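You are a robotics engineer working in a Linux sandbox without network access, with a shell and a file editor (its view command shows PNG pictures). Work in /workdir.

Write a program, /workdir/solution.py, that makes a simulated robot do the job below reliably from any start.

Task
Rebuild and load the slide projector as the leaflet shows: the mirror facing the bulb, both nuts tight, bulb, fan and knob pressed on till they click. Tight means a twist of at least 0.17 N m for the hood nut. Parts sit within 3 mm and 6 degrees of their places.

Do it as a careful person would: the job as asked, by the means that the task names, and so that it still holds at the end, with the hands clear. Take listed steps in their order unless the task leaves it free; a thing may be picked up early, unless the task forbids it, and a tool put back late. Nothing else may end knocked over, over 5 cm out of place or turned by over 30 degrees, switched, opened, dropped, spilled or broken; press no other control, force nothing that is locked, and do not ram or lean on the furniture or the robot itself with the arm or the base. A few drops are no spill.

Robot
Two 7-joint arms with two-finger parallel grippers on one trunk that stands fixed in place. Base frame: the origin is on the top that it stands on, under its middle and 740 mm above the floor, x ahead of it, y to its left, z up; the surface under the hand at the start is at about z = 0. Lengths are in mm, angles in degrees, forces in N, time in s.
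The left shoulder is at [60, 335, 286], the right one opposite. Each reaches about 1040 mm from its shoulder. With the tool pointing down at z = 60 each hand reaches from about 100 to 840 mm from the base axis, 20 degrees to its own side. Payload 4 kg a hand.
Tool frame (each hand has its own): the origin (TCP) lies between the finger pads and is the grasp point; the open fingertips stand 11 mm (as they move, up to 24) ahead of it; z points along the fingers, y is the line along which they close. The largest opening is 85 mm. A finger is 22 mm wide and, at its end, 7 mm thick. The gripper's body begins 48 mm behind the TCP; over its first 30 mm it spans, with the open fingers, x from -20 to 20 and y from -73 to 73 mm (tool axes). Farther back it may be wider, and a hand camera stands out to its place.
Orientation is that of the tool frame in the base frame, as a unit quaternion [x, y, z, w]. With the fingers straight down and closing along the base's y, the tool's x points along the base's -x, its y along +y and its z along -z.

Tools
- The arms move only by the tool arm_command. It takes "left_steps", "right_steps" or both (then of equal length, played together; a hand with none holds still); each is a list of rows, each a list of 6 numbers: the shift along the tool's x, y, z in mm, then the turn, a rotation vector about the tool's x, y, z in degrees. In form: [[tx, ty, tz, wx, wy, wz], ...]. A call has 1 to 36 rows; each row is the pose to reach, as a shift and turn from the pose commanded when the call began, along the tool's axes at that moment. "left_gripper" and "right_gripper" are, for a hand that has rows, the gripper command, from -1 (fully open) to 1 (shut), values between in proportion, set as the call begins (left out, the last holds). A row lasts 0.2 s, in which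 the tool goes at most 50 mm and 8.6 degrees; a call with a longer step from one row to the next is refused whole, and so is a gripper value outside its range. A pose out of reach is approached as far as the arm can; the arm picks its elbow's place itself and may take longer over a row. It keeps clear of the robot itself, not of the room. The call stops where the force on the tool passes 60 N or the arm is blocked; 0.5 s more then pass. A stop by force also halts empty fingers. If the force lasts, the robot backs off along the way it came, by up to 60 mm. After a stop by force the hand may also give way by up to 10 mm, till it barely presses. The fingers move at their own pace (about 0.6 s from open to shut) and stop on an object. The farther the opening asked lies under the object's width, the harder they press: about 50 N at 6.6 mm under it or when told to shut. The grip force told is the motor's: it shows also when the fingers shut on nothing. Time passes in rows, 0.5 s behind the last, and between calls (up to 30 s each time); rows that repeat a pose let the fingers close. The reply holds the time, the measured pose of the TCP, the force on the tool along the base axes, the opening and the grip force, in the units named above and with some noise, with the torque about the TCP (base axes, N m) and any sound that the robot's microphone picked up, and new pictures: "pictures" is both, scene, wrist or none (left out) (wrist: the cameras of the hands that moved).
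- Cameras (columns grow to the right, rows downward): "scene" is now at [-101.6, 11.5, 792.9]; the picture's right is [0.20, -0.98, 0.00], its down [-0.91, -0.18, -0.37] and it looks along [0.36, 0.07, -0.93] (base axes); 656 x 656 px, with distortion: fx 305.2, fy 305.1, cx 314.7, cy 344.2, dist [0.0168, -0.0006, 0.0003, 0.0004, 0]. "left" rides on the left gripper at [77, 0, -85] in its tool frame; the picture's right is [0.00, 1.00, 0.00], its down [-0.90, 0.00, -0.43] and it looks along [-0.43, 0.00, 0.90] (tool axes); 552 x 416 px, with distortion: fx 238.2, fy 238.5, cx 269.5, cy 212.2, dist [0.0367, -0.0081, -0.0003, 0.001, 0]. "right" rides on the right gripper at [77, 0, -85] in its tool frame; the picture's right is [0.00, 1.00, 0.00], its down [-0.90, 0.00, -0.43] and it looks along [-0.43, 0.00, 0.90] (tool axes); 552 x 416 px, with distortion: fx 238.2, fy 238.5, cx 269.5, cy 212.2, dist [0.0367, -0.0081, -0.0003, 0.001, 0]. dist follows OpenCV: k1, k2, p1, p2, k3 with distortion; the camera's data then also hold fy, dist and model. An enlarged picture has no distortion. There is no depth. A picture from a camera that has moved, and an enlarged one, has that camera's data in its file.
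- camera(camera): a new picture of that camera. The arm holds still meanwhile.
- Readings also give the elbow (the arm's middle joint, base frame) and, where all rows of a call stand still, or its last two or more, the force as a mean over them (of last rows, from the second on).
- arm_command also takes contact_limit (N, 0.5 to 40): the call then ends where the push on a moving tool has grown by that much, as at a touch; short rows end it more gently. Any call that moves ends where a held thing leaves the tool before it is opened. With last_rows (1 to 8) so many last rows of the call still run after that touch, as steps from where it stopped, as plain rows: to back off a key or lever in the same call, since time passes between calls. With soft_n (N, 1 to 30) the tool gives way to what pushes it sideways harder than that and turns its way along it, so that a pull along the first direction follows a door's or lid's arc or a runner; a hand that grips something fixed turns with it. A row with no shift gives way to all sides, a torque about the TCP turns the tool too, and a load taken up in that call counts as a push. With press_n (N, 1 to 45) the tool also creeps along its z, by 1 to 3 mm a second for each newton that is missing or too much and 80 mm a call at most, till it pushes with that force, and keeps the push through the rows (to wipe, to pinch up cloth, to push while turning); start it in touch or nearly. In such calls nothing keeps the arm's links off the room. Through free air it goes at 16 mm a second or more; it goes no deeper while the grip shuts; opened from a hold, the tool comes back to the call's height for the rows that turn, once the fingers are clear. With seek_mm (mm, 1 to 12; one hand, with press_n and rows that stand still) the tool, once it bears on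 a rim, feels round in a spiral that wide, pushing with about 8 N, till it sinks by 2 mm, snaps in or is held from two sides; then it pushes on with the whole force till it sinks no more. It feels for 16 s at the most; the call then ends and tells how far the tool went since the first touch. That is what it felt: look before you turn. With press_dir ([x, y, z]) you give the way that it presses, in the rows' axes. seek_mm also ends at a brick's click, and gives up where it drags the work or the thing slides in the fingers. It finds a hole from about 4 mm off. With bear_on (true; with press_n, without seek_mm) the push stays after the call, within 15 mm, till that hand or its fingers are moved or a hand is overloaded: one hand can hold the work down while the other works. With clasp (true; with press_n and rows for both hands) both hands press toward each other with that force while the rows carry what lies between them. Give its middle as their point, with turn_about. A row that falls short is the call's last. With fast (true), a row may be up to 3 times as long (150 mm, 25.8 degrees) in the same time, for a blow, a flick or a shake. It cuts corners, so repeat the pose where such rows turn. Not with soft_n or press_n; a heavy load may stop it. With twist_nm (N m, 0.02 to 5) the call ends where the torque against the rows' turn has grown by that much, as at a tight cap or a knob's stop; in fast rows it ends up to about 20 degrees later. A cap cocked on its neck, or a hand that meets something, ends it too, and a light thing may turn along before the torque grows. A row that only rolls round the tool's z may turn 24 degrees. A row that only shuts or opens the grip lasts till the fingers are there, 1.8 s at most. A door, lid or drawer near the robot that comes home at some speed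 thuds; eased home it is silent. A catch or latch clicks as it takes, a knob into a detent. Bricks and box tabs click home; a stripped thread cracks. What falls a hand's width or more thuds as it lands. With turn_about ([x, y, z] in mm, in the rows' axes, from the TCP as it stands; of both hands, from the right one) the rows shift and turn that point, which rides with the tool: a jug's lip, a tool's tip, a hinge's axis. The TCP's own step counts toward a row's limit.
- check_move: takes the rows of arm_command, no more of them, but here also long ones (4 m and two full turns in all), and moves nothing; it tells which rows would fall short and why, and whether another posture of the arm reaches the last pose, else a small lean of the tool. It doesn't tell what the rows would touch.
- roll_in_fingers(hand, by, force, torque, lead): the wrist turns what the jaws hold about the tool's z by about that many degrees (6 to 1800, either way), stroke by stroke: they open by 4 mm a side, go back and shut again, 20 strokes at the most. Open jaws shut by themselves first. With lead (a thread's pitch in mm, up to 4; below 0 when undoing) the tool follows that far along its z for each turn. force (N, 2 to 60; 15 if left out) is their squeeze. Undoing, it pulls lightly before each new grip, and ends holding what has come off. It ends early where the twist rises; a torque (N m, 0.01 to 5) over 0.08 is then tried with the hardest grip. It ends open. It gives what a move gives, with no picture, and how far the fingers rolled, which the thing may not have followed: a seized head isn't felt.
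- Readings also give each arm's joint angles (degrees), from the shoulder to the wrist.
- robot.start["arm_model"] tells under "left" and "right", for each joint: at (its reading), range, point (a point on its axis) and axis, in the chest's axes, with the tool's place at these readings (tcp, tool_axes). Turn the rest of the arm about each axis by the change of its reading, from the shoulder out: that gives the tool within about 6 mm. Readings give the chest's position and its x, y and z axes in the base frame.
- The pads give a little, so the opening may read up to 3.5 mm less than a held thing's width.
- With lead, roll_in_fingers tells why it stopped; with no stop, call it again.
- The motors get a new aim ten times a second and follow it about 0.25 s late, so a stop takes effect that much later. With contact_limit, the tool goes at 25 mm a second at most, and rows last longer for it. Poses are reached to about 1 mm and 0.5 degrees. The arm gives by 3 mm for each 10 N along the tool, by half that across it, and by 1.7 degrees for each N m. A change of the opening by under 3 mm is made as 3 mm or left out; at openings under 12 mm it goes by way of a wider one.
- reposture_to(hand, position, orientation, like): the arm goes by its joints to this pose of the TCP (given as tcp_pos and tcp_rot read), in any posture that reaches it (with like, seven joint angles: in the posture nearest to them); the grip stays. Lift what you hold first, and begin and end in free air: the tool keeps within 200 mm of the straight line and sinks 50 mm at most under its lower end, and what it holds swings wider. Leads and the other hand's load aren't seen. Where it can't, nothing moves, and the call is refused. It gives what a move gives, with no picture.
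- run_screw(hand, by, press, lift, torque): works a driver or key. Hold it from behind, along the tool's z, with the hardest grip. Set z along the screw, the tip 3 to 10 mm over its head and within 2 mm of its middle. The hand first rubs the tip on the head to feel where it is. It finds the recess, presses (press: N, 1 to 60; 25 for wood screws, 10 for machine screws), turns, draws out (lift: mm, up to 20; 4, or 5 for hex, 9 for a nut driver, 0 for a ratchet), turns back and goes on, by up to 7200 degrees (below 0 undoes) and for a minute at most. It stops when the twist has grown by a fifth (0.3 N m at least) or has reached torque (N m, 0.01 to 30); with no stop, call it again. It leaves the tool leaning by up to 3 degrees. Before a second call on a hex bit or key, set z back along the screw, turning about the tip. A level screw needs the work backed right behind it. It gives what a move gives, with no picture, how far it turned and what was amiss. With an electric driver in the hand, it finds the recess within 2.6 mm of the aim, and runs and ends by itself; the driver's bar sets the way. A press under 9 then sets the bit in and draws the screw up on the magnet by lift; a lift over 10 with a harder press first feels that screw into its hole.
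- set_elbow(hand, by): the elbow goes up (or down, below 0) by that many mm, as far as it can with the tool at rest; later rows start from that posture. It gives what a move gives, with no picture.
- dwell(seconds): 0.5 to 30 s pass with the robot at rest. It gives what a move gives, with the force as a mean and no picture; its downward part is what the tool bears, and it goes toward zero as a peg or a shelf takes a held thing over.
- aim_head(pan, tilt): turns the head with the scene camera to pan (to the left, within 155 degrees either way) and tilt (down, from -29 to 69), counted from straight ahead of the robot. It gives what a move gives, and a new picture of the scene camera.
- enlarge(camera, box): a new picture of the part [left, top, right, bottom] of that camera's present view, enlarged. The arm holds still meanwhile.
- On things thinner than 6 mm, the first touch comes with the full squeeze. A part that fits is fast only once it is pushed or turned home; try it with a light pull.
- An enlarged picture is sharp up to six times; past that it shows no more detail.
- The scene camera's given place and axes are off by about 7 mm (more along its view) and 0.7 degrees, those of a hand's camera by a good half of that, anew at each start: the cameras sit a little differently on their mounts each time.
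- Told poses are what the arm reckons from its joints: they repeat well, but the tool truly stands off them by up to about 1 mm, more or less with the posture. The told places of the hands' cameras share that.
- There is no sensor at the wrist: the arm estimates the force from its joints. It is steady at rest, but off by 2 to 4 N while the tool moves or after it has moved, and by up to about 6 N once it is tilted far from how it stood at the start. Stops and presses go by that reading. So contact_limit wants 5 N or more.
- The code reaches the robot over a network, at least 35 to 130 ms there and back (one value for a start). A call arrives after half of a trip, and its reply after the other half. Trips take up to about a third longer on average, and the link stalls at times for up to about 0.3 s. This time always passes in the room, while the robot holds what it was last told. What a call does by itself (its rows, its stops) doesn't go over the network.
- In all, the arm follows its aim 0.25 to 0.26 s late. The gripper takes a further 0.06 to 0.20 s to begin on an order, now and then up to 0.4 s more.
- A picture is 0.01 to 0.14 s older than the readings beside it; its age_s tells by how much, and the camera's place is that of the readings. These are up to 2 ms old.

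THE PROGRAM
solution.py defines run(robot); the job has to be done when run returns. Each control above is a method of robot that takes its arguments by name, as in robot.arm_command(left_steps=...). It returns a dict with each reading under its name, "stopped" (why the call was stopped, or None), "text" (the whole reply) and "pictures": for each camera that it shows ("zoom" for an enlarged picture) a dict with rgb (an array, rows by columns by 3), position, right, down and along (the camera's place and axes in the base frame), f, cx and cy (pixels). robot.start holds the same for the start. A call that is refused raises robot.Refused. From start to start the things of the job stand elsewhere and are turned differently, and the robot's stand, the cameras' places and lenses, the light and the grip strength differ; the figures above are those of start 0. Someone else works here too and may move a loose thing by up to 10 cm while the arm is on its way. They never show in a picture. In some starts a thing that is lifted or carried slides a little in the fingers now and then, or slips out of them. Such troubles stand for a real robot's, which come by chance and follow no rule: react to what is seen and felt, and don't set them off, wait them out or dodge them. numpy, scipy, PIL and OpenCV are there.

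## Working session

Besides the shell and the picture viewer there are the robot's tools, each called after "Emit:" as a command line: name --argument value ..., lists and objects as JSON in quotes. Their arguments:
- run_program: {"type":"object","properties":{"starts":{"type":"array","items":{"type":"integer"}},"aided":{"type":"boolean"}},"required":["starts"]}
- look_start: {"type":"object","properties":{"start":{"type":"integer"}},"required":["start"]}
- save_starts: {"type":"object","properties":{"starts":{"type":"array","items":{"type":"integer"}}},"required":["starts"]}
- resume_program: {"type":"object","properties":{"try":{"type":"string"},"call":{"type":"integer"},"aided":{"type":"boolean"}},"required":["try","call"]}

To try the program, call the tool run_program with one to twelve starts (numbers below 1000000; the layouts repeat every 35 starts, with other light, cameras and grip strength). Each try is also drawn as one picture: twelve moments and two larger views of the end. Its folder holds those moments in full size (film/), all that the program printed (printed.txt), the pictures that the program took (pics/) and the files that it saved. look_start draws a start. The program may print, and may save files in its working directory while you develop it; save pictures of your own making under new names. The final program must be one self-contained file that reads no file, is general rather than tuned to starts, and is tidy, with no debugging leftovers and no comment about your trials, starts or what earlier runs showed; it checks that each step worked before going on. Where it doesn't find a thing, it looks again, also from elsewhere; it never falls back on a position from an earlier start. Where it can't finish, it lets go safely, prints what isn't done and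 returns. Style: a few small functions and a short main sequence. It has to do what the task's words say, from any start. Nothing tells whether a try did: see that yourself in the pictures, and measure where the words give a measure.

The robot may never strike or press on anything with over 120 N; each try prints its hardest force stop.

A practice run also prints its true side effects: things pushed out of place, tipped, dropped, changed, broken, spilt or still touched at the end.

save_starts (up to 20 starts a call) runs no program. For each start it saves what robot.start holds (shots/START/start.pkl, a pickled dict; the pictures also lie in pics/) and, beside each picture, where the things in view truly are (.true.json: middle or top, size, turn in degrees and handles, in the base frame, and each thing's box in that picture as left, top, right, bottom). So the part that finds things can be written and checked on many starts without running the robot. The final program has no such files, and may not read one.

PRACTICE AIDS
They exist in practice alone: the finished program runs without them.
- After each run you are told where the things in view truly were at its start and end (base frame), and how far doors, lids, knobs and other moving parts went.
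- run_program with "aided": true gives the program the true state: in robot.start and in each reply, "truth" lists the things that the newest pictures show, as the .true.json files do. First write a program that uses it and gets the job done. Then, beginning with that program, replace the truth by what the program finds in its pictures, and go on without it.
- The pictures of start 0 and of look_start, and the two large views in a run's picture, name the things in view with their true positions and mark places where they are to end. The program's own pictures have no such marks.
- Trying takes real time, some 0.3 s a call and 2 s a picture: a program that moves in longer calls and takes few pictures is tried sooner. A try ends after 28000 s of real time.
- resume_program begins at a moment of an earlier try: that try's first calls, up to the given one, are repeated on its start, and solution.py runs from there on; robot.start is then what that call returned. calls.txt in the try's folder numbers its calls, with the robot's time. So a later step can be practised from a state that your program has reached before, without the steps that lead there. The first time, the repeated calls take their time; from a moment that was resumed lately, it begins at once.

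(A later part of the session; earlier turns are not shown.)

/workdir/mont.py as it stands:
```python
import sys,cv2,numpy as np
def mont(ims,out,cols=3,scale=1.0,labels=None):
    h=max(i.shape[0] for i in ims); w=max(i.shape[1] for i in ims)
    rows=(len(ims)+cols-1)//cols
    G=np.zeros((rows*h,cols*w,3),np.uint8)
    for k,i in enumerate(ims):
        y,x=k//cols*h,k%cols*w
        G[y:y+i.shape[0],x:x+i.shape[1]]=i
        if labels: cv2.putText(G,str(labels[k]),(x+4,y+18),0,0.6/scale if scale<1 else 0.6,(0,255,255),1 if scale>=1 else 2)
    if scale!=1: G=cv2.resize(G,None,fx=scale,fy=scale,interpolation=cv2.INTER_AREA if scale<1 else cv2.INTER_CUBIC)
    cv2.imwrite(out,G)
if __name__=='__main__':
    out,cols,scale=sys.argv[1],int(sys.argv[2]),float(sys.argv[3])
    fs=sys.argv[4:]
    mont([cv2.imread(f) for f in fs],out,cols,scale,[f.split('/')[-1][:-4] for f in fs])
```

```bash
cd /workdir; cat src/d_things.py
```

```text
# ---------------------------------------------------------------- the things

class Thing:
    """Something on the table. It lies loose or rides on a base: another thing or a hand."""

    def __init__(self, name, shape, rests=(np.eye(4),), spins=(np.eye(4),), grips=(), edges=None, yaws=(0, 360), lean=.05):
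        self.name, self.shape, self.rests, self.spins, self.grips = name, shape, rests, spins, grips
        self.edges, self.yaws, self.lean = edges or shape, yaws, lean
        self.base = self.local = None

    @property
    def pose(self):
        return self.local if self.base is None else self.base.pose @ self.local

    def put(self, pose, base=None):
        self.base, self.local = base, pose if base is None or pose is None else inv(base.pose) @ pose

    def rides(self, other):
        return self is other or self.base is other or isinstance(self.base, Thing) and self.base.rides(other)


class Grip:
    """A way to hold a part: the tool's pose in the part's frame, with the fingertips depth past a point."""

    def __init__(self, point, width, depth, yaw=0, tilt=0, cost=0, drop=0, roll=0):
        self.tool = shift(*point) @ turn(x=roll) @ down(yaw, tilt) @ shift(z=depth - fingertip(width))
        self.width, self.cost, self.drop = width, cost, drop
        self.wide, self.loose = width + 13, max(width + 7, 12.5)

    def holds(self, opening):
        return max(self.width - 4.5, 1) < opening < self.width + 2


def grips(point, width, depth, yaws=(0,), tilts=(0, 12, -12, 25, -25, 40, -40), cost=0, drop=0):
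    return [Grip(point, width, depth - 7 * abs(np.sin(np.radians(tilt))), yaw, tilt, cost + abs(tilt) / 8, drop)
            for yaw in yaws for tilt in tilts]


class Seat:
    """Where a part belongs on its base. It goes in by depth, against the direction out, with a push of up to force."""

    def __init__(self, base, point, depth, out=(0, 0, 1), force=12, clicks=False, screws=0):
        self.base, self.local, self.depth, self.out = base, shift(*point), depth, np.array(out)
        self.force, self.clicks, self.screws = force, clicks, screws

    def pose(self, gap=0):
        return self.base.pose @ shift(*self.out * gap) @ self.local

    def gap(self, pose):
        """How far a part at pose is from being all the way in."""
        return (inv(self.pose()) @ pose)[:3, 3] @ self.out


ROUND = [turn(z=a) for a in range(0, 360, 15)]
EITHER_WAY = [np.eye(4), turn(z=180)]


def bulb_grip(lean):
    """Across the glass, with the fingers at an angle to the bulb's axis and just off the table when it lies."""
    sine, cosine = abs(np.sin(np.radians(lean))), abs(np.cos(np.radians(lean)))
    return Grip((0, 0, 30), 18, (8 - 11 * cosine) / sine, 0, lean, min(abs(lean) - 45, 40) / 10)


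def slide(colour):
    return Thing(f'{colour} slide', SLIDES[colour], (), spins=EITHER_WAY,
                 grips=grips((0, 0, 18), 50, 7) + grips((0, 0, 21), 3, 1.5, (90,), cost=2))


def optic(name, shape, spins=EITHER_WAY):
    return Thing(name, shape, (), spins=spins, grips=grips((0, 0, 17), 6, 5, (90, -90)) + grips((0, 0, 19), 6, 1.5, (90, -90), cost=1)
                 + grips((0, 0, 16), 46, 7, (0, 180), cost=1))


class Table:
    """All that is known of the things on the table."""

    def __init__(self):
        self.trunk = Thing('trunk', TRUNK)
        self.trunk.put(np.eye(4))
        self.mat = None
        self.body = Thing('body', BASE + FITTINGS, edges=FITTINGS)
        self.leaflet = Thing('leaflet', LEAFLET, yaws=(-30, 30), lean=3)
        self.slide_rack, self.optic_rack = Thing('slide rack', SLIDE_RACK), Thing('optics rack', OPTIC_RACK)
        self.fixtures = [Thing('cradle', CRADLE), Thing('stand', STAND, yaws=(0, 1))]
        self.fan = Thing('fan', FAN, spins=ROUND[::3], yaws=(0, 45), grips=grips((0, 0, 26), 16, 8))
        self.bulb = Thing('bulb', BULB, [shift(z=9) @ turn(y=90) @ shift(z=-23)], ROUND,
                          [bulb_grip(lean * way) for lean in (45, 55, 65, 75, 82, 90, 100, 115) for way in (1, -1)]
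                          + [Grip((0, 0, 23), 46, 3, cost=7, roll=way * 90) for way in (1, -1)])
        self.optics = [optic('mirror', MIRROR, EITHER_WAY[:1]), optic('rear condenser', CONDENSER),
                       optic('heat filter', FILTER), optic('front condenser', CONDENSER)]
        self.hood = Thing('hood', HOOD, grips=grips((0, 0, 73), 24, 8, (0, 180)))
        self.nuts = [Thing(f'{which} nut', NUT, spins=ROUND, yaws=(0, 1), grips=grips((0, 0, 10), 24.5, 5.5)) for which in ('rear', 'front')]
        self.knob = Thing('knob', KNOB, spins=ROUND, yaws=(0, 1), grips=grips((0, 0, 12), 28, 8))
        self.lens = Thing('lens', LENS, [shift(z=22.9) @ turn(y=-4.7)], grips=grips((23, 0, 0), 46.9, 10, (0, 180)))
        self.magazine = Thing('magazine', MAGAZINE, spins=EITHER_WAY, grips=grips((0, 0, 22), 57.1, 4, drop=5))
        self.slides = [slide(colour) for colour in SLIDES]
        self.loose = [self.body, self.leaflet, self.hood, self.slide_rack, self.optic_rack, self.magazine,
                      *self.fixtures, self.fan, self.lens, self.bulb, *self.nuts, self.knob]
        self.racks = {self.slide_rack: (self.slides, SLIDE_RACK_SLOTS, 31), self.optic_rack: (self.optics, OPTIC_RACK_SLOTS, 29)}
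        body = self.body
        self.seats = {
            self.fan: Seat(body, (*FAN_SHAFT, 44), 11, clicks=True), self.bulb: Seat(body, (*SOCKET, 40), 8, clicks=True),
            **{plate: Seat(body, (x, AXIS, 63), 20) for plate, x in zip(self.optics, OPTIC_SLOTS)},
            self.hood: Seat(body, (-53.5, AXIS, 40), 16),
            **{nut: Seat(body, (*stud, 108), 7, screws=6) for nut, stud in zip(self.nuts, STUDS)},
            self.knob: Seat(body, (*KNOB_SHAFT, 44), 11, clicks=True),
            self.lens: Seat(body, (100.2, AXIS, 65), 44, out=(1, 0, 0), force=8),
            self.magazine: Seat(body, (*FRAME, 40), 8, force=6),
            **{slide: Seat(self.magazine, (x, 0, 29), 22) for slide, x in zip(self.slides, SLIDE_SLOTS)}}

    def known(self, but=()):
        return [thing for thing in (self.trunk, *self.loose, *self.optics, *self.slides)
                if thing.local is not None and not any(thing.rides(other) for other in but)]

    def expect(self, pictures, but):
        """Let the pictures expect the mat and all known things but some."""
        shapes = [self.mat] + [thing.shape.moved(thing.pose) for thing in self.known(but)]
        for picture in pictures:
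            picture.expect(shapes)

    def relief(self, but):
        return Relief(union(thing.shape.moved(thing.pose) for thing in self.known(but)))

    def measure_mat(self, pictures):
        ground = grid((-200, -900), (900, 900), 10)
        blue = vote(ground, pictures, lambda picture, row, column: picture.fits[1, row, column]) > .6
        xs, ys = ground[blue.sum(1) > 25, 0, 0], ground[0, blue.sum(0) > 15, 1]
        self.low, self.high = np.array([xs[0], ys[0]]), np.array([xs[-1], ys[-1]]) + 10
        self.mat = union(patch(25, 25, 'mat').moved(shift(*corner + [25, 25, -1]))
                         for corner in grid(self.low - 10, self.high - 20, 50).reshape(-1, 3))

    def stops(self, part, relief):
        """Poses for a part on the roomiest spots of the mat."""
        spots = grid((150, -500), (560, 501), 20).reshape(-1, 3)
        room = cv2.distanceTransform(np.uint8(relief.heights[0] == 0), cv2.DIST_L2, 3)[relief.cells(spots)]
        room[(spots[:, :2] < self.low + 60).any(1) | (spots[:, :2] > self.high - 60).any(1)] = 0
        poses = np.array([shift(*spot) for spot in spots])[room > norm(part.shape.corners[:, :2], axis=1).max() + 15]
        rating = room[room > norm(part.shape.corners[:, :2], axis=1).max() + 15].clip(0, 90) - abs(poses[:, 1, 3]) / 10
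        return [pose @ turn(z=yaw) @ rest for pose in distinct(poses, rating, np.zeros(3), 90, 10) for rest in part.rests
                for yaw in range(0, 360 if len(part.spins) < 3 or abs(rest[2, 2]) < .9 else 1, 30)]

    def figure(self, thing):
        """The shape that a thing shows together with what rides on it."""
        if thing in self.racks and thing.local is None:
            plates, slots, height = self.racks[thing]
            return union([thing.shape] + [plates[0].shape.painted('any').moved(shift(x, 0, height)) for x in slots])
        return union([thing.shape] + [other.shape.moved(inv(thing.pose) @ other.pose)
                                      for other in self.known() if other is not thing and other.rides(thing)])

    def find(self, thing, pictures, low, high):
        """The merit and the pose of the best match for a thing that lies on the table between low and high."""
        self.expect(pictures, [thing])
        shape, relief, matches = self.figure(thing), self.relief([thing]), [(0, None)]
        for rest in thing.rests:
            corners = apply(rest, shape.corners)
            middle, size = corners.mean(0), np.ptp(corners[:, :2], axis=0)
            step = np.clip(size.min() / 5, 4, 20)
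            spots = grid(low, high, step, middle[2]).reshape(-1, 3)
            spots = spots[relief.under(spots, 3) == 0]
            spots = spots[vote(spots, pictures, lambda picture, row, column: 1 - picture.explained(row, column)) > .25]
            angle = np.degrees(step / size.max())
            yaws = np.arange(*(thing.yaws if abs(rest[2, 2]) > .9 else (0, 360)), 2 * angle)
            seeds = np.array([turn(z=yaw) @ shift(*-middle) @ rest for yaw in yaws])[None].repeat(len(spots), 0)
            seeds[..., :3, 3] += spots[:, None]
            if len(spots):
                poses = list(search(shape, seeds.reshape(-1, 4, 4), pictures, [step / 2, step / 2, 0, 0, 0, angle]))
                poses += [poses[0] @ inv(rest) @ turn(z=180) @ rest] * int(np.ptp(yaws) > 180)
                spread, reaches = [step, step, .3, .05, thing.lean, 6], np.geomspace(1.3 * step, 1.5, 6)
                matches += [judge(shape, pose, pictures, spread, reaches) for pose in poses]
        return max(matches, key=lambda match: match[0])

    def sort_plates(self, rack, pictures):
        """Tell by their colours which plate stands in which slot of a rack."""
        plates, slots, height = self.racks[rack]
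        places = rack.pose @ np.array([shift(x, 0, height) for x in slots])
        self.expect(pictures, plates)
        rims = [patch(plate.shape.corners[:, 0].max() - .5, 20, plate.shape.paints[0]).moved(shift(z=plate.shape.corners[:, 2].max()))
                for plate in plates]
        rating = [likeness(rim, places, pictures, 40) for rim in rims]
        for plate, slot in zip(plates, linear_sum_assignment(rating, maximize=True)[1]):
            plate.put(places[slot], rack)

    def take_stock(self, pictures, things):
        """Find these things on the table, the clearest first. Gives those that are still missing."""
        matches = {}
        for thing in things:
            matches[thing] = self.find(thing, pictures, self.low, self.high)
            if np.ptp(thing.shape.corners, axis=0).max() > 100:
                self.accept(thing, matches.pop(thing), pictures)
        while matches:
            thing = max(matches, key=lambda thing: matches[thing][0])
            if self.accept(thing, matches.pop(thing), pictures):
                for other, (_, pose) in matches.items():
                    if pose is not None and norm(pose[:3, 3] - thing.pose[:3, 3]) < 60:
                        matches[other] = self.find(other, pictures, self.low, self.high)
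        return [thing for thing in things if thing.local is None]

    def accept(self, thing, match, pictures):
        merit, pose = match
        log('match', thing.name, merit, pose)  #dev
        if merit > .75:
            fresh = thing.local is None
            thing.put(pose)
            if fresh and thing in self.racks:
                self.sort_plates(thing, pictures)
        return merit > .75


def judge(shape, pose, pictures, spread, reaches):
    """Fit a shape's edges from pose on, by steps along the base's axes. Gives the match's merit and its pose."""
    def stepped(x):
        return at(pose[:3, 3] + x[:3], turn(*x[3:]) @ pose)

    x, _, share = align(shape, pictures, lambda x, picture: picture.view @ stepped(x), spread, reaches)
    poses = stepped(x)[None]
    return share + likeness(shape, poses, pictures, 600, True)[0] - spill(shape, poses, pictures)[0] / 2, poses[0]
```

```bash
cd /workdir; cat src/e_arms.py
```

```text
# ---------------------------------------------------------------- the arms

HOVER, DETOUR = 100, 4
SEARCH = ((0, 0), (0, 0), (1.8, 0), (-1.8, 0), (0, 1.6), (0, -1.6), (3.6, 0), (-3.6, 0),
          (1.8, 1.6), (-1.8, 1.6), (1.8, -1.6), (-1.8, -1.6))


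class Arm:
    """One arm, with its gripper and its camera."""

    def __init__(self, robot, name, side):
        self.robot, self.name, self.side, self.eye, self.mat = robot, name, side, CAMERA, 0
        self.rest = at([300, 600 * side, 400], down(180 + 48 * side))
        self.clicks = 0
        self.read(robot.start)

    def read(self, reply):
        position, rotation, self.force, self.opening, self.angles = (
            np.array(reply[f'{self.name}_{key}']) for key in ('tcp_pos', 'tcp_rot', 'force', 'opening', 'joint angles'))
        self.pose, self.reply = shift(*position), reply
        self.clicks += any(line.startswith('heard') and ('snap' in line or 'click' in line) for line in reply['text'].splitlines())
        self.pose[:3, :3] = Rotation.from_quat(rotation).as_matrix()

    def call(self, control, **arguments):
        self.read(getattr(self.robot, control)(hand=self.name, **arguments))

    def reposture(self, pose):
        self.call('reposture_to', position=pose[:3, 3].tolist(), orientation=Rotation.from_matrix(pose[:3, :3]).as_quat().tolist(),
                  like=np.clip(joints(self.side, pose), -170, 170).tolist())

    def rows(self, rows, opening=None, **options):
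        """Play rows. Gives the reason if they were stopped."""
        if opening is not None:
            options[f'{self.name}_gripper'] = float(np.clip(1 - opening / 42.5, -1, 1))
        self.read(self.robot.arm_command(**{f'{self.name}_steps': np.array(rows).tolist()}, **options))
        if 'left the tool' in str(self.reply['stopped']):
            raise Trouble('it slipped out of the fingers')
        return self.reply['stopped']

    def move(self, *poses, step=45, **options):
        """Go through poses on straight lines. Gives the reason if the arm stopped on the way."""
        path = [self.pose]
        for pose in poses:
            start, way = path[-1], untwist(inv(path[-1]) @ pose)
            count = int(max(norm(way[:3]) / step, norm(way[3:]) / 8)) + 1
            path += [start @ twist(way * (i + 1) / count) for i in range(count)]
        for i in range(0, len(path) - 1, 35):
            rows = [untwist(inv(path[i]) @ pose) for pose in path[i + 1:i + 36]]
            if self.rows(rows + rows[-1:], **options):
                return self.reply['stopped']

    def off(self, pose):
        """How far the tool is from pose, in mm or degrees."""
        return abs(untwist(inv(pose) @ self.pose)).max()

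    def reach(self, *poses, **options):
        """Like move, where nothing should be in the way."""
        if self.move(*poses, **options):
            raise Trouble(f'the {self.name} arm was stopped: {self.reply["stopped"]}')
        if self.off(poses[-1]) > 8:
            raise Trouble(f'the {self.name} arm fell short')

    def feel(self, pose, force, step=2):
        """Go toward pose in one call, till the push has grown by force. Tells whether it did."""
        return self.move(pose, step=max(step, norm(pose[:3, 3] - self.pose[:3, 3]) / 34), contact_limit=force)

    def grip(self, opening):
        self.rows([np.zeros(6)] * 3, opening)

    def swing(self, goal, relief, load, **options):
        """Rise till the hand and its load are clear of all on the way, swing over to goal and come down."""
        start, end = joints(self.side, self.pose), joints(self.side, goal)
        sag = UPPER_ARM * (np.cos(np.radians(start[1])) - np.cos(np.radians(self.angles[1])))
        if sag > 50:
            self.call('set_elbow', by=float(sag - 10))
        start[6] += 360 * round((self.angles[6] - start[6]) / 360)
        path = [tool_pose(self.side, q) for q in np.linspace(start, end, int(abs(end - start).max() / 2) + 2)]
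        points = np.vstack([hand_points(int(max(self.opening, options.get('opening', 0)))), *load])
        height = max(T[2, 3] + 15 - relief.clearance(apply(T, points), 15) for T in path)
        path = [self.pose, *path[2:-2:2], goal]
        heights = np.linspace(max(height, self.pose[2, 3]), max(height, goal[2, 3]), len(path))
        path = [at([*T[:2, 3], z], T) for T, z in zip(path, heights)]
        self.reach(*path, goal, **options)

    def enlarge(self, box):
        return Picture(self.robot.enlarge(camera=self.name, box=[int(side) for side in box])['pictures']['zoom'], self)

    def look(self, points):
        """An enlarged picture that shows these points."""
        seen = apply(inv(self.pose @ self.eye), points)
        pixels = seen[:, :2] / np.maximum(seen[:, 2:], 1) * 238 + [270, 212]
        size = np.array([552, 416])
        half = size / 2 * np.clip((np.ptp(pixels, axis=0) / size).max() + .08, .25, .8)
        middle = np.clip((pixels.min(0) + pixels.max(0)) / 2, half, size - half)
        return self.enlarge([*(middle - half), *(middle + half)])

    def strain(self, tool, opening, relief, rise=130):
        """How awkward it is to lower the hand to this pose; infinite where it can't be done."""
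        if abs(tool[2, 1]) > .22 or tool[2, 2] > -.35:
            return np.inf
        q, own = joints(self.side, tool), shoulder(self.side)[:2]
        spans = [norm(wrist(self.side, shift(z=z) @ tool)) for z in (0, rise / 2, rise)]
        hand = np.linspace(*apply(tool, [[0, 0, -HAND], [0, 0, -90]])[:, :2], 10)
        links = np.r_[np.linspace(own, hand[0], 30), hand]
        room = min(norm(links - MAST, axis=1).min() - 85, norm(links - own * [1, -1], axis=1).min() - 135,
                   norm(hand - own, axis=1).min() - 120)
        if min(spans) < 252 or max(spans) > 727 or q[5] > 114 or abs(q[6]) > 166 or room < -25:
            return np.inf
        points = apply(tool, hand_points(int(opening)))
        tight = sum(relief.clearance(points, margin) < 0 for margin in relief.MARGINS)
        return ((0, .5, 1.5, 4, 8, np.inf)[tight] + max(abs(q[6]) - 100, 0) / 15 + abs(q[6]) / 200 + max(60 - room, 0) / 15 + max(-room, 0) / 2
                + max(20 - q[5], 0) / 3 + max(280 - min(spans), 0) / 30 + max(max(spans) - 670, 0) / 30)
```

```bash
cd /workdir; cat src/f_job.py
```

```text
# ---------------------------------------------------------------- looking, taking and placing

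class Bench:
    """The two arms at work on the table."""

    def __init__(self, robot):
        self.arms, self.table = (Arm(robot, 'left', 1), Arm(robot, 'right', -1)), Table()

    def go(self, arm, goal, **options):
        """Swing one arm to goal, with the other one out of its way."""
        relief = self.table.relief(self.arms)
        for other in self.arms:
            if other is not arm and other.off(other.rest) > 20:
                other.swing(other.rest, relief, [])
        load = [apply(thing.local, np.r_[thing.shape.corners, thing.shape.scatter(600)[0]])
                for thing in self.table.known() if thing.base is arm]
        arm.swing(goal, relief, load, **options)

    def survey(self):
        """Pictures of the whole table from both hands."""
        pictures = []
        for arm in self.arms:
            own = []
            for x, y, yaw in ((380, 450, 90), (380, 30, 90), (330, 200, 0)):
                tool = down(180 + yaw * arm.side, 9)
                self.go(arm, at([x, y * arm.side, 500] - apply(tool, CAMERA[:3, 3]), tool), opening=85)
                own += [arm.enlarge([left, 0, left + 331, 250]) for left in (0, 221)]
            arm.mat = mat_tone(own)
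            pictures += own
        return pictures

    def view(self, arm, point, distance, turned, tilts):
        """A reachable pose from which the camera sees point above the fingers, or None."""
        way = point - shoulder(arm.side)
        relief = self.table.relief(self.arms)
        for tilt in tilts:
            tool = down(np.degrees(np.arctan2(way[1], way[0])) + 180 + turned, tilt)
            tool = at(point - apply(tool @ CAMERA, [0, -.34 * distance, .94 * distance]), tool)
            if tool[0, 3] < 500 and arm.strain(tool, 85, relief, 0) < np.inf:
                return tool

    def calibrate(self, arm):
        """Find how the camera sits on its hand, from views all round the projector's body."""
        body, pictures = self.table.body, []
        for turned, distance, tilts in ((-100, 400, (10, -10, 25)), (-100, 250, (-10, 10, 25)), (0, 330, (25, 10, -10)),
                                        (0, 250, (0, 15, -15)), (100, 250, (10, -10, 25)), (100, 400, (-10, 10, 25))):
            tool = self.view(arm, apply(body.pose, [0, 0, 50]), distance, turned, tilts)
            if tool is not None:
                self.go(arm, tool)
                pictures.append(arm.enlarge([104, 0, 435, 250]))
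        share, arm.eye, pose = max((fit_camera(body.pose @ flip, pictures) for flip in EITHER_WAY), key=lambda fit: fit[0])
        log('calibrate', arm.name, len(pictures), share, untwist(inv(CAMERA) @ arm.eye), pose)  #dev
        if share < .4 or len(pictures) < 3:
            raise Trouble('the projector is not clearly seen')
        body.put(pose)

    def get_ready(self):
        """Calibrate the cameras and find all things."""
        table = self.table
        for arm in self.arms:
            arm.reposture(arm.rest)
        pictures = self.survey()
        table.measure_mat(pictures)
        table.body.put(table.find(table.body, pictures, table.low, table.high)[1])
        for arm in self.arms[::-1]:
            self.calibrate(arm)
        missing = table.take_stock(pictures, table.loose[1:])
        if missing:
            raise Trouble('not found: ' + ', '.join(thing.name for thing in missing))

    def strains(self, part, pose, relief, taking):
        """For each arm, grip and spin, the strain of taking the part from pose or of leaving it there."""
        return np.array([[[arm.strain(pose @ spin @ grip.tool, grip.wide, relief) + grip.cost if taking else
                           arm.strain(shift(z=grip.drop) @ pose @ spin @ grip.tool, grip.loose, relief)
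                           for spin in part.spins] for grip in part.grips] for arm in self.arms])

    def plan(self, part, goal):
        """The easiest first leg of a part's way: the arm, the grip, the part's spin in it, and its pose at the end."""
        relief = self.table.relief([part])
        first, last = self.strains(part, part.pose, relief, True), self.strains(part, goal, relief, False)
        ways = [((first.min(2) + last.min(2)).min(), goal, last)]
        if ways[0][0] > DETOUR + 4:
            for stop in self.table.stops(part, relief):
                there = self.strains(part, stop, relief, True)
                ways.append((DETOUR + (first.min(2) + there.min(2)).min() + (there.min(2) + last.min(2)).min(), stop, there))
        cost, end, last = min(ways, key=lambda way: way[0])
        arm, grip = np.unravel_index((first.min(2) + last.min(2)).argmin(), first.shape[:2])
        log('plan', part.name, cost, self.arms[arm].name, grip, end is not goal)  #dev
        if cost == np.inf:
            raise Trouble(f'the {part.name} is out of reach')
        return (self.arms[arm], part.grips[grip], part.spins[first[arm, grip].argmin()],
                end @ part.spins[last[arm, grip].argmin()], end is goal)

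    def refit(self, thing, picture, spread, reaches):
        """Correct the pose of a thing by a picture. Gives the match's merit."""
        self.table.expect([picture], [thing])
        shape = self.table.figure(thing)
        merit, pose = judge(shape, thing.pose, [picture], spread, reaches)
        log('refit', thing.name, merit, pose[:3, 3] - thing.pose[:3, 3], untwist(pose @ inv(thing.pose))[3:], picture=picture, shape=shape, pose=pose)  #dev
        thing.put(pose, thing.base)
        return merit

    def pin(self, thing, picture, pose, spread, reaches):
        """Correct the level pose of the body or the magazine by a close picture."""
        picture.expect([other.shape.moved(other.pose) for other in self.table.known() if other is not thing])
        x, covariance, share = align(thing.edges, [picture], lambda x, picture: picture.view @ pose @ twist([*x[:3], 0, 0, x[3]]), spread, reaches)
        thing.put(pose @ twist([*x[:3], 0, 0, x[3]]), thing.base)
        log('pin', thing.name, share, x, np.sqrt(np.diag(covariance)), picture=picture, shape=thing.edges, pose=thing.pose)  #dev
        return share

    def pin_base(self, base, picture):
        body = self.table.body
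        self.pin(body, picture, at([*body.pose[:2, 3], 0], body.pose), [1.5, 1.5, .6, .4], (3, 2, 1.5, 1, .8))
        if base is not body:
            home = self.table.seats[base].pose()
            self.pin(base, picture, min((home @ spin for spin in base.spins), key=lambda pose: norm(pose - base.pose)),
                     [.8, .8, .3, .4], (1.5, 1, .7))

    def take(self, part, goal):
        """Pick up a part on its way to goal. Gives the arm, the grip, the pose to leave it in and whether that is the goal."""
        arm, grip, spin, end, direct = self.plan(part, goal)
        self.go(arm, part.pose @ spin @ grip.tool @ shift(z=-HOVER), opening=grip.wide)
        root = part.base or part
        picture = arm.look(apply(root.pose, self.table.figure(root).corners))
        if self.refit(root, picture, [4, 4, .5, .1, .1, 6], (6, 4, 3, 2, 1.5, 1)) < .6:
            raise Trouble(f'the {root.name} is not where it was')
        if part is self.table.hood:
            self.table.expect([picture], [])
            ways = np.array([part.pose @ flip for flip in EITHER_WAY])
            rating = likeness(HOOD_HOLES, ways, [picture], 100)
            log('holes', rating)  #dev
            if rating[1] > rating[0]:
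                part.put(ways[1])
                return self.take(part, goal)
        tool = part.pose @ spin @ grip.tool
        self.go(arm, shift(z=25) @ tool)
        if arm.feel(tool, 8, 5):
            raise Trouble(f'the fingers met something beside the {part.name}')
        arm.grip(0)
        if not grip.holds(arm.opening):
            raise Trouble(f'the {part.name} is not in the fingers')
        held = inv(arm.pose) @ part.pose @ spin
        part.base, part.local = arm, shift(y=-(held @ grip.tool)[1, 3]) @ held
        arm.reach(shift(z=30) @ arm.pose, step=10)
        return arm, grip, end, direct

    def sight(self, arm, grip, part, base=None):
        """See how the part sits in the fingers, where it may have slid down or turned, and where base stands."""
        if not grip.holds(arm.opening):
            raise Trouble('it slipped out of the fingers')
        picture = arm.enlarge([117, 105, 422, 335])
        self.table.expect([picture], [part])
        pads, fits = arm.pose @ shift(z=fingertip(grip.width) - 5), []
        for slid, turned in itertools.product((0, 2.5, 5, 8), (0, 6, -6)):
            held = turn(y=turned) @ inv(pads) @ shift(z=-slid) @ part.pose
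            x, _, share = align(part.edges, [picture], lambda x, picture: picture.view @ pads @ twist(x) @ held,
                                [1.5, .5, 1.5, 1, 3, 1], (2, 1.5, 1, .7))
            change = untwist(twist(x) @ held @ inv(part.pose) @ pads)
            fits.append((share - .015 * norm(change[:3]) - .005 * norm(change[3:]), pads @ twist(x) @ held, share, change))
        best = max(fits, key=lambda fit: fit[0])
        part.put(best[1], arm)
        log('held', part.name, best[2], best[3], fits[0][2], picture=picture, shape=part.edges, pose=part.pose)  #dev
        truth(part, arm)  #dev
        if base:
            self.pin_base(base, picture)

    def insert(self, arm, grip, part, spin):
        """Bring the held part to its seat by sight and lead it in, feeling round where it lands on a rim."""
        seat = self.table.seats[part]

        def tool(gap, offset=(0, 0)):
            pose = seat.pose(gap) @ spin @ inv(part.local)
            across = np.cross(pose[:3, 1], seat.pose()[:3, :3] @ seat.out)
            return shift(*across * offset[0] + pose[:3, 1] * offset[1]) @ pose

        self.go(arm, shift(z=35) @ tool(seat.depth + 4))
        self.sight(arm, grip, part, seat.base)
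        for i, offset in enumerate(SEARCH):
            if i < 2:
                arm.reach(shift(z=10) @ tool(seat.depth + 4), step=5, contact_limit=8)
                self.sight(arm, grip, part, seat.base)
            arm.reach(tool(seat.depth + 4, offset), step=5, contact_limit=8)
            arm.feel(tool(grip.drop - 2 if grip.drop else -seat.force, offset), seat.force)
            gap = seat.gap(part.pose)
            log('gap', offset, gap, (inv(seat.pose()) @ part.pose)[:3, 3])  #dev
            if gap < seat.depth - min(4, seat.depth / 3):
                return gap
            arm.reach(tool(seat.depth + 4, offset), step=5)
        raise Trouble(f'the {part.name} does not go in')

    def lay_down(self, arm, grip, part, pose):
        self.go(arm, shift(z=30) @ pose @ inv(part.local))
        self.sight(arm, grip, part)
        arm.feel(shift(z=-8) @ pose @ inv(part.local), 6, 3)
        self.let_go(arm, grip, part, None, pose)

    def let_go(self, arm, grip, part, base, pose):
        arm.grip(grip.loose)
        part.put(pose, base)
        arm.reach(shift(z=30) @ arm.pose, step=8)

    def easiest(self, part, ways):
        """The arm and the pose of its tool for the least awkward of these grips on a part."""
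        relief = self.table.relief([part])
        options = [(arm.strain(part.pose @ grip.tool, grip.wide, relief) + (arm.off(arm.rest) < 20), arm, part.pose @ grip.tool)
                   for arm in self.arms for grip in ways]
        strain, arm, tool = min(options, key=lambda option: option[0])
        if strain == np.inf:
            raise Trouble(f'the {part.name} is out of reach')
        return arm, tool

    def press(self, part):
        """Push a part home with shut fingers, harder each time till it clicks or is there."""
        seat = self.table.seats[part]
        if seat.out[2]:
            thumbs = grips((0, 0, part.shape.corners[:, 2].max()), 0, -.5, range(0, 360, 30), [0])
        else:
            thumbs = grips((part.shape.corners[:, 0].max() + 11, 0, 0), 0, 5, (0, 180), [0])
        arm, tool = self.easiest(part, thumbs)
        out, clicks = seat.pose()[:3, :3] @ seat.out, arm.clicks
        start = shift(*out * min(seat.depth + 4, 20)) @ tool
        self.go(arm, shift(z=30) @ start, opening=0)
        arm.reach(start, step=6, contact_limit=8)
        for force, step in ((16, 2), (30, 2), (40, 5)) if seat.out[2] else ((6, 2),):
            arm.feel(shift(*out * -force) @ tool, force, step)
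            gap = (arm.pose - tool)[:3, 3] @ out
            log('press', force, gap, arm.clicks - clicks)  #dev
            if arm.clicks > clicks or gap < 1.5 and not seat.clicks:
                break
        arm.reach(start, shift(z=15) @ start, step=10)
        return arm, arm.clicks > clicks

    def tighten(self, nut):
        """Run a nut down its stud till it is tight."""
        arm, tool = self.easiest(nut, grips((0, 0, 10), 24.5, 5.5, range(0, 360, 15), [0]))
        self.go(arm, shift(z=30) @ tool, opening=34)
        arm.reach(tool, step=5, contact_limit=8)
        for _ in range(4):
            arm.call('roll_in_fingers', by=1800, force=15, torque=.24, lead=1)
            if 'twist' in arm.reply['text'] or arm.opening < 20:
                break
        nut.put(shift(z=-self.table.seats[nut].screws) @ nut.pose, nut.base)
        arm.reach(shift(z=30) @ arm.pose, step=8)
        return arm

    def inspect(self, arm, part):
        """See how far the part is from being all the way in."""
        seat = self.table.seats[part]
        self.go(arm, shift(z=40) @ arm.pose)
        picture = arm.enlarge([117, 80, 422, 310])
        self.pin_base(seat.base, picture)
        self.table.expect([picture], [part])
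        out = seat.pose()[:3, :3] @ seat.out
        fits = [judge(part.shape, shift(*out * gap) @ part.pose, [picture], .5 + 1.5 * abs(np.r_[out, 0, 0, 0]), (2, 1.5, 1, .7))
                for gap in (0, 3, 6, 9, 13)]
        merit, pose = max(fits, key=lambda fit: fit[0] - .01 * (fit[1] - part.pose)[:3, 3] @ out)
        log('inspect', part.name, merit, (pose - part.pose)[:3, 3] @ out, np.array([fit[0] for fit in fits]), picture=picture, shape=part.shape, pose=pose)  #dev
        truth(part, arm)  #dev
        return merit, (pose - part.pose)[:3, 3] @ out

    def install(self, part):
        seat = self.table.seats[part]
        while True:
            arm, grip, end, direct = self.take(part, seat.pose())
            if direct:
                break
            self.lay_down(arm, grip, part, end)
        spin, clicks = inv(seat.pose()) @ end, arm.clicks
        spin = min(part.spins, key=lambda other: norm(other[:3, :3] - spin[:3, :3]))
        gap = self.insert(arm, grip, part, spin)
        self.let_go(arm, grip, part, seat.base, seat.pose() @ spin)
        if seat.screws:
            arm = self.tighten(part)
        elif arm.clicks == clicks if seat.clicks else gap > grip.drop + 2.5:
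            arm, _ = self.press(part)
        merit, gap = self.inspect(arm, part)
        if gap > 2 and not seat.screws:
            arm, _ = self.press(part)
            self.inspect(arm, part)


def fit_camera(pose, pictures):
    """The share of edges found, the camera's pose on its hand and the body's pose that explain pictures of the body."""
    eye = CAMERA
    for shape, reaches in ((BASE + FITTINGS, (20, 14, 10, 7, 5, 3)), (FITTINGS, (3, 2, 1.5, 1.2, 1.2))):
        x, _, share = align(shape, pictures, lambda x, picture: inv(picture.tool @ eye @ twist(x[:6])) @ pose @ twist([*x[6:9], 0, 0, x[9]]),
                            [3, 3, 10, .5, .5, .5, 10, 10, 1, 3], reaches)
        eye, pose = eye @ twist(x[:6]), pose @ twist([*x[6:9], 0, 0, x[9]])
    return share, eye, pose
```

```bash
cd /workdir; cat src/z_dev.py; cat x1.py; cat build.py; cat sm; cat lg; cat dm; cat devv.py; cat ed.py
```

```text
# ---------------------------------------------------------------- dev harness
import pickle, time, traceback, os, re
np.set_printoptions(suppress=True, precision=2, linewidth=200)
_LOG = open('log.txt', 'w')
_N = {'calls': 0, 'pics': 0}


def _fmt(a):
    if isinstance(a, np.ndarray) and a.shape == (4, 4): return str(untwist(a).round(1))
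    if isinstance(a, (float, np.floating)): return f'{a:.2f}'
    return str(a)


def log(*a, picture=None, shape=None, pose=None):
    tag = ''
    if picture is not None:
        _N['pics'] += 1
        os.makedirs('dbg', exist_ok=True)
        name = f"dbg/{_N['pics']:03d}_{a[0]}_{str(a[1]).replace(' ', '_')}.jpg"
        im = cv2.resize(picture.raw[..., ::-1], None, fx=1.5, fy=1.5, interpolation=cv2.INTER_CUBIC)
        if shape is not None:
            pts, _ = outline(picture, shape, picture.view @ pose)
            for q in (picture.pixels(apply(picture.view @ pose, pts)) + .5) * 1.5 - .5:
                cv2.circle(im, (int(q[0] * 16), int(q[1] * 16)), 12, (255, 0, 255), -1, cv2.LINE_AA, 4)
            pickle.dump(dict(data=picture.data, tool=picture.tool, eye=picture.arm.eye, mat=picture.arm.mat, opening=picture.opening, pose=pose, state=_state(_N['bench'])), open(name[:-4] + '.pkl', 'wb'))
        cv2.imwrite(name, im)
        tag = f"[{_N['pics']}]"
    print(*map(_fmt, a), tag, file=_LOG, flush=True)


_init = Picture.__init__
def _init2(self, data, arm):
    _init(self, data, arm); self.raw = data['rgb']; self.data = data; self.opening = arm.opening
Picture.__init__ = _init2


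class Spy:
    def __init__(self, robot, calls=0):
        self.robot, self.start, self.Refused = robot, robot.start, robot.Refused
        _N['calls'] = calls

    def __getattr__(self, name):
        def call(**k):
            _N['calls'] += 1
            r = getattr(self.robot, name)(**k)
            if r.get('truth'): _N['truth'] = r['truth']
            if name != 'enlarge':
                h = k.get('hand') or ('left' if 'left_steps' in k else 'right')
                opts = {a: b for a, b in k.items() if not a.endswith('steps') and a not in ('hand', 'position', 'orientation', 'like')}
                rows = k.get(h + '_steps')
                extra = [l for l in r['text'].split('\n') if not re.match(r'(t|left_[\w ]+|right_[\w ]+|chest \w+|head pan, tilt):', l) and 'joints allow' not in l]
                print(f"   #{_N['calls']} t={r.get('t')} {name} {h} {len(rows) if rows else ''} {np.round(rows[-1], 1) if rows else ''} {opts or ''} -> {r.get(h + '_tcp_pos')} F{r.get(h + '_force')} o{r.get(h + '_opening')} q{np.round(r.get(h + '_joint angles', [])).astype(int)} {extra or ''}", file=_LOG, flush=True)
            return r
        return call


_NAMES = {'rear condenser': 'condenser', 'front condenser': 'condenser', 'rear nut': 'nut', 'front nut': 'nut', 'heat filter': 'filter', 'lens': 'projection', 'hood': 'lamp hood', 'bulb': 'projector bulb', 'magazine': 'slide magazine'}
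def truth(part, arm):
    key = _NAMES.get(part.name, part.name.replace(' slide', ' photo'))
    mid = apply(part.pose, (part.shape.corners.min(0) + part.shape.corners.max(0)) / 2)
    c = [t for t in _N.get('truth') or [] if key in t['name']]
    if c:
        t = min(c, key=lambda t: norm(mid - t['centre']))
        log('truth', 'err(tool)', (t['centre'] - mid) @ arm.pose[:3, :3], 'tilt', t.get('tilt'), 'mine', np.degrees(np.arccos(np.clip(part.pose[2, 2], -1, 1))))


def _things(table):
    return [*table.loose, *table.optics, *table.slides]


def _state(bench):
    t = bench.table
    return dict(things={x.name: (getattr(x.base, 'name', None), x.local) for x in _things(t)}, low=getattr(t, 'low', None), high=getattr(t, 'high', None),
                arms={a.name: (a.eye, a.mat, a.pose) for a in bench.arms}, calls=_N['calls'])


def checkpoint(bench, label):
    pickle.dump(_state(bench), open(f'state_{label}.pkl', 'wb'))
    log('==== checkpoint', label, 'call', _N['calls'], 'cpu', time.process_time())


def restore(bench, state):
    t = bench.table
    by = {x.name: x for x in (*_things(t), *bench.arms)}
    for name, (base, local) in state['things'].items():
        by[name].base, by[name].local = by.get(base), local
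    for a in bench.arms:
        a.eye, a.mat = state['arms'][a.name][:2]
    t.low, t.high = state['low'], state['high']
    t.mat = union(patch(25, 25, 'mat').moved(shift(*corner + [25, 25, -1])) for corner in grid(t.low - 10, t.high - 20, 50).reshape(-1, 3))
    _N['calls'] = state['calls']
RESUME = None
def run(robot):
    bench = _N['bench'] = Bench(Spy(robot)); t = bench.table
    try:
        if RESUME:
            restore(bench, pickle.load(open(RESUME, 'rb')))
        else:
            bench.get_ready()
            checkpoint(bench, 'ready')
    except Exception:
        log(traceback.format_exc()); return
    for part in t.seats:
        if part.rides(t.body): continue
        try:
            bench.install(part)
        except Exception:
            log(traceback.format_exc())
            checkpoint(bench, 'fail_' + part.name.replace(' ', '_'))
            for arm in bench.arms:
                if arm.off(arm.rest) > 20:
                    if part.base is arm and arm.opening > 1: return
                    part.put(None)
                    arm.move(shift(z=80) @ arm.pose, opening=85)
                    log('after', part.name, picture=arm.enlarge([0, 0, 552, 416]))
                    log('alltruth', [(x['name'], x['centre'], x.get('tilt')) for x in _N.get('truth') or []])
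            if part in (t.magazine, t.hood): return
        checkpoint(bench, part.name.replace(' ', '_'))
import sys,glob,re
# build.py final | build.py dev [extra.py]
src=''.join(open(f).read() for f in sorted(glob.glob('/workdir/src/[a-y]_*.py')))
if sys.argv[1]=='final':
    src=''.join(l for l in src.splitlines(True) if not l.rstrip().endswith('#dev'))
else:
    src+=open('/workdir/src/z_dev.py').read()
    for f in sys.argv[2:]: src+='\n\n'+open(f).read()
open('/workdir/solution.py','w').write(src)
compile(src,'solution.py','exec'); print(len(src.splitlines()),'lines')
#!/usr/bin/env python3
# sm RUN_startK.. : one line per part
import sys,re,glob
for pat in sys.argv[1:]:
  for d in sorted(glob.glob(f'/workdir/runs/{pat}*'),key=lambda s:int(s.split('start')[1])):
    out=[];cur=''
    for l in open(d+'/log.txt'):
        w=l.split()
        if not w: continue
        if w[0]=='plan': cur+=' '+w[1][:4]+':'+w[-3][0]+w[-2]+('*' if w[-1]=='True' else '')
        elif w[0]=='gap' and w[1][0]=='(': cur+=' g'+re.search(r'\) (\S+)',l)[1][:-1]
        elif w[0]=='press': cur+=f' p{w[1]}:{w[2][:-1]}'+'!'*int(w[3])
        elif w[0]=='inspect': m=re.search(r'(-?\d+\.\d\d) (-?\d+\.\d)',l); cur+=f' i{m[1]}/{m[2]}'
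        elif 'roll_in_fingers' in l and l.startswith('   #'): cur+=' R'+re.search(r'rolled: (\S+?)\.',l)[1]
        elif 'Trouble:' in l or 'Error' in l or 'Refused' in l or w[0]=='trouble': cur+=' <<'+l.split('Trouble:')[-1].strip()[:70]+'>>'
        elif w[0]=='====': cur+=f' #{w[4]}|'
    print(d.split('/')[-1],cur)
#!/bin/bash
# lg RUN_startK [from-regex] [v]   (v: with calls)
f=/workdir/runs/$1/log.txt
if [ -n "$3" ]; then sed -n "/${2:-.}/,\$p" $f | sed -e 's/arm_command //; s/the force on the tool changed by as much as was asked; the commanded pose now lies on the row.s line, as far along as the tool got/TOUCH/; s/\([0-9]\.[0-9][0-9]\)[0-9]*/\1/g; s/  */ /g' | cut -c1-${W:-330}
else sed -n "/${2:-.}/,\$p" $f | grep -v '^   #' | grep -v '^    \|^  File\|^Traceback\|^ $' | sed 's/  */ /g' | cut -c1-200; fi
#!/bin/bash
# dm RUN_startK cols scale n1 n2 ... : montage of debug overlays into tmp/m.jpg
D=/workdir/runs/$1/dbg; c=$2; s=$3; shift 3
python3 /workdir/mont.py /workdir/tmp/m.jpg $c $s $(for n in "$@"; do ls $D/$(printf %03d $n)_*.jpg; done)
import pickle,sys,time,glob
sys.path.insert(0,'/workdir')
np=__import__('numpy'); np.set_printoptions(suppress=True,precision=2,linewidth=200)
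for f in sorted(glob.glob('/workdir/src/[a-e]_*.py')): exec(compile(open(f).read(),f,'exec'))
from mont import mont
CAMERA = shift(77, 0, -85) @ turn(y=-25.55) @ turn(z=90)
class FakeArm:
    def __init__(s,h): s.hand=h; s.eye=CAMERA.copy(); s.opening=85
def load(s):
    V,tr=pickle.load(open(f'/workdir/runs/01{0 if s<2 else 1}_start{s}/views.pkl','rb'))
    arms={h:FakeArm(h) for h in ('left','right')}; P=[]; truth={}
    for v in V:
        for t in v[5] or []: truth[(t['name'],tuple(t['centre']))]=t
        if v[1]=='scene': continue
        A=arms[v[1]]; A.pose=v[2]; p=Picture(v[4],A); p.name=v[0]; p.raw=v[4]; P.append(p)
    for A in arms.values(): A.mat=mat_tone([p for p in P if p.arm is A and p.name=='survey'])
    for t in tr['start']: truth[(t['name'],tuple(t['centre']))]=t
    return arms,P,list(truth.values())
def draw(p,items,scale=1):
    im=cv2.resize(p.raw['rgb'][...,::-1],None,fx=scale,fy=scale,interpolation=cv2.INTER_CUBIC)
    for shape,T in items:
        if T is None: continue
        pts,_=outline(p,shape,p.view@T)
        for q in (p.pixels(apply(p.view@T,pts))+.5)*scale-.5: cv2.circle(im,(int(q[0]*16),int(q[1]*16)),8,(0,255,0),-1,cv2.LINE_AA,4)
    return im
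def dbg(f):
    d=pickle.load(open(f,'rb')); A=FakeArm('x'); A.eye,A.mat,A.opening,A.pose=d['eye'],d['mat'],d['opening'],d['tool']
    p=Picture(d['data'],A); p.raw=d['data']; W=Table(); st=d['state']
    by={x.name:x for x in (*W.loose,*W.optics,*W.slides)}
    for h,v in st['arms'].items(): by[h]=FakeArm(h); by[h].pose=v[2]
    for n,(b,l) in st['things'].items(): by[n].base,by[n].local=by.get(b),l
    W.low,W.high=st['low'],st['high']; W.mat=union(patch(25, 25, 'mat').moved(shift(*corner + [25, 25, -1])) for corner in grid(W.low - 10, W.high - 20, 50).reshape(-1, 3))
    return p,W,d['pose'],by
def sub(f,*pairs):
    f='/workdir/src/'+f if not f.startswith(('/','x','t')) else f
    s=open(f).read()
    for a,b in zip(pairs[::2],pairs[1::2]):
        assert a in s,(f,a)
        s=s.replace(a,b)
    open(f,'w').write(s)
```

```bash
cd /workdir; ./sm 020; ls runs | tail -30; ls runs/020_start0 | head -30
```

```text
020_start0  #48| fan:l6 g1.8 p16:1.0 p30:0.1! i1.26/-0.1 #69| bulb:l3 <<the left arm fell short>> #77|
020_start1  #48| fan:l0 g0.3 p16:1.5 p30:0.3! i1.13/-0.0 #69| bulb:r10* bulb:l1 g6.1 g6.3 g0.3 p16:2.1 p30:1.0! i0.58/-0.9 #114| mirr:r21 g-0.9 i1.15/-0.6 #132| rear:l16 g17.4 g-0.8 i0.75/-0.6 #154| heat:l16 g18.9 g8.6 p16:0.4 i0.87/-1.4 #179| fron:r21 g-0.6 i0.99/-0.3 #196| hood:l7 hood:l7 g6.8 p16:-0.7 i1.19/-0.9 #220| rear:r0 g6.0 g-0.4 R890 R900 R373 i0.99/-0.2 #248| fron:r0 g0.2 R900 R900 R321 i1.11/0.8 #270| knob:r0 g1.4 p16:0.7 p30:-0.1! i1.15/1.1 #292| lens:r0 g0.0 i1.04/-0.1 #309| maga:l0 <<it slipped out of the fingers>> #317|
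020_start3  #48| fan:l2 g1.8 p16:0.2 p30:-1.1! i1.08/-0.1 #70| bulb:r15* bulb:l1 g6.2 g-0.3 p16:-0.3 p30:-1.6! i0.71/-0.7 #112| mirr:l30 g-1.6 i1.01/-0.4 #128| rear:l30 g-0.1 i0.64/-0.5 #144| heat:l14 g-0.5 i1.07/-0.5 #160| fron:l14 g-0.6 i0.87/-0.3 #176| hood:l0 hood:l4 g1.3 i1.00/0.5 #195| rear:r2 g-0.8 R910 R720 R516 i1.04/-1.1 #218| fron:r0 g0.0 R850 R900 R424 i1.10/-0.2 #241| knob:r0 g1.3 p16:1.6 p30:0.5! i1.13/1.0 #262| lens:r7 g0.7 i0.91/0.5 #278| maga:r0 g3.2 i0.94/1.3 #294| whit:l0 g1.1 i0.55/-0.3 #311| blue:l0 g0.9 i0.49/0.1 #327| yell:l0 g22.9 g1.2 i0.79/0.3 #348| gree:l0 g1.6 i0.62/-0.2 #364| red:l0 g1.1 i0.61/0.7 #380| oran:l0 g1.3 i0.69/-0.2 #396|
020_start4  #48| fan:l4 g1.7 p16:0.5 p30:-0.6! i1.10/-0.1 #69| bulb:r15* bulb:l1 g5.7 g-1.6 i0.61/-1.7 #105| mirr:r29 g-2.1 i1.11/-0.3 #123| rear:l30 g-0.3 i0.57/-0.5 #140| heat:l16 g-0.3 i1.02/-0.1 #156| fron:l23 g-0.5 i1.03/-0.6 #172| hood:l0 hood:l9 g0.4 i1.09/0.1 #191| rear:r0 <<it slipped out of the fingers>> #199| #201| fron:r0 g6.0 g-0.0 R940 R900 R296 i1.15/0.0 #228| knob:r0 g1.3 p16:1.0 p30:0.0! i1.13/1.0 #249| lens:r7 g-0.7 i0.80/0.4 #265| maga:l0 <<it slipped out of the fingers>> #272|
020_start6  #47| fan:l2 g1.2 p16:-0.5 p30:-1.7! i1.13/0.7 #69| bulb:r13* bulb:l1 <<the left arm fell short>> #90|
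020_start7  #48| fan:l0 g1.4 p16:1.9 p30:0.7! i1.23/0.8 #69| bulb:l0 g6.9 g-0.0 p16:0.3! i0.65/-1.0 #97| mirr:l35 g18.2 g18.7 g-1.1 i0.94/-0.1 #122| rear:l28 g-0.6 i0.90/-0.7 #139| heat:l14 g0.2 i1.03/0.0 #155| fron:l14 g-3.1 i1.05/-0.4 #171| hood:l0 hood:l7 g-1.5 i1.10/-1.9 #189| rear:l0 g-1.1 R970 R900 R295 i1.04/-2.4 #211| fron:r2 g-0.1 R880 R900 R373 i1.22/0.3 #234| knob:r0 g9.7 g10.1 g11.0 g10.8 g11.1 g10.5 g11.0 g10.8 g10.9 g11.0 g10.7 g9.3 <<the knob does not go in>> #282|
020_start8  #47| fan:l0 g1.2 p16:0.8 p30:-0.1! i1.16/0.0 #68| bulb:l0 g6.5 g6.6 g6.8 g6.7 g6.4 g6.5 g6.8 g6.5 g6.5 g0.1 p16:0.7 p30:-0.3! i0.60/-1.0 #121| mirr:l25 g19.0 g-0.6 i1.15/-0.5 #142| rear:l18 g-1.0 i0.86/2.9 p16:-0.5 i0.73/-0.7 #164| heat:l18 g-0.8 i1.02/-0.2 #180| fron:l18 g18.7 g-0.8 i0.91/-0.8 #201| hood:l7 g-0.4 i1.06/-0.6 #217| rear:l0 g-0.1 R940 R900 R322 i1.18/-0.4 #239| fron:l0 g-0.2 R980 R900 R269 i1.12/-0.3 #262| knob:r0 g1.5 p16:1.0 p30:-0.2! i1.11/1.2 #284| lens:r0 g-0.0 i0.99/-0.3 #300| maga:r0 g5.3 i0.89/-1.8 #316| whit:l0 <<the left arm was stopped: stopped in row 4 (left hand): the force on t>> #328|
020_start9  #48| fan:r4 g9.7 g1.4 p16:0.6 p30:-0.6! i1.10/0.0 #77| bulb:l15* bulb:r1 g-0.1 p16:0.2 p30:0.2 p40:-1.1! i0.69/-0.8 #112| mirr:r28 g-1.0 i1.09/-0.6 #128| rear:l16 g-0.7 i1.07/-0.3 #145| heat:l16 g-0.2 i1.03/-0.1 #161| fron:r14 g-1.3 i0.74/-0.2 #178| hood:l0 g-0.1 i1.07/-0.3 #196| rear:r0 g7.2 g0.1 R920 R900 R321 i0.86/0.2 #224| fron:r4 g0.0 R900 R900 R360 i1.16/0.0 #246| knob:r0 g1.4 p16:0.7 p30:-0.4! i1.11/1.6 #267| lens:r2 g-0.2 i0.98/-0.3 #283| maga:r0 g2.6 i0.88/2.3 p16:-0.3 i1.03/1.4 #306| whit:l0 g21.5 g21.4 g21.3 g21.4 g-0.1 i0.37/-0.4 #337| blue:l0 g21.6 g21.3 g21.5 g21.5 g-0.3 i0.25/-0.5 #367| yell:l0 g21.0 g21.4 g21.5 g21.6 g-0.4 i0.34/0.2 #397| gree:l0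 g21.2 g21.5 g21.3 g21.2 g-0.4 i0.45/13.4 p16:-0.4 i0.65/0.9 #433| red:l0 g21.6 g21.2 g21.5 g21.5 g-0.3 i0.29/14.1 p16:-0.3 i0.52/-0.1 #469| oran:l0 g21.2 g20.9 g20.9 g21.0 g-0.7 i0.54/-0.2 #499|
011_start4
011_start5
011_start6
011_start7
011_start8
011_start9
012_start0
012_start2
012_start4
013_start2
013_start4
013_start5
014_start2
015_start2
015_start4
015_start5
016_start2
016_start5
016_start7
017_start2
018_start2
019_start2
020_start0
020_start1
020_start3
020_start4
020_start6
020_start7
020_start8
020_start9
calls.txt
dbg
film
film.png
log.txt
pics
printed.txt
solution.py
state_fail_bulb.pkl
state_fan.pkl
state_ready.pkl
```

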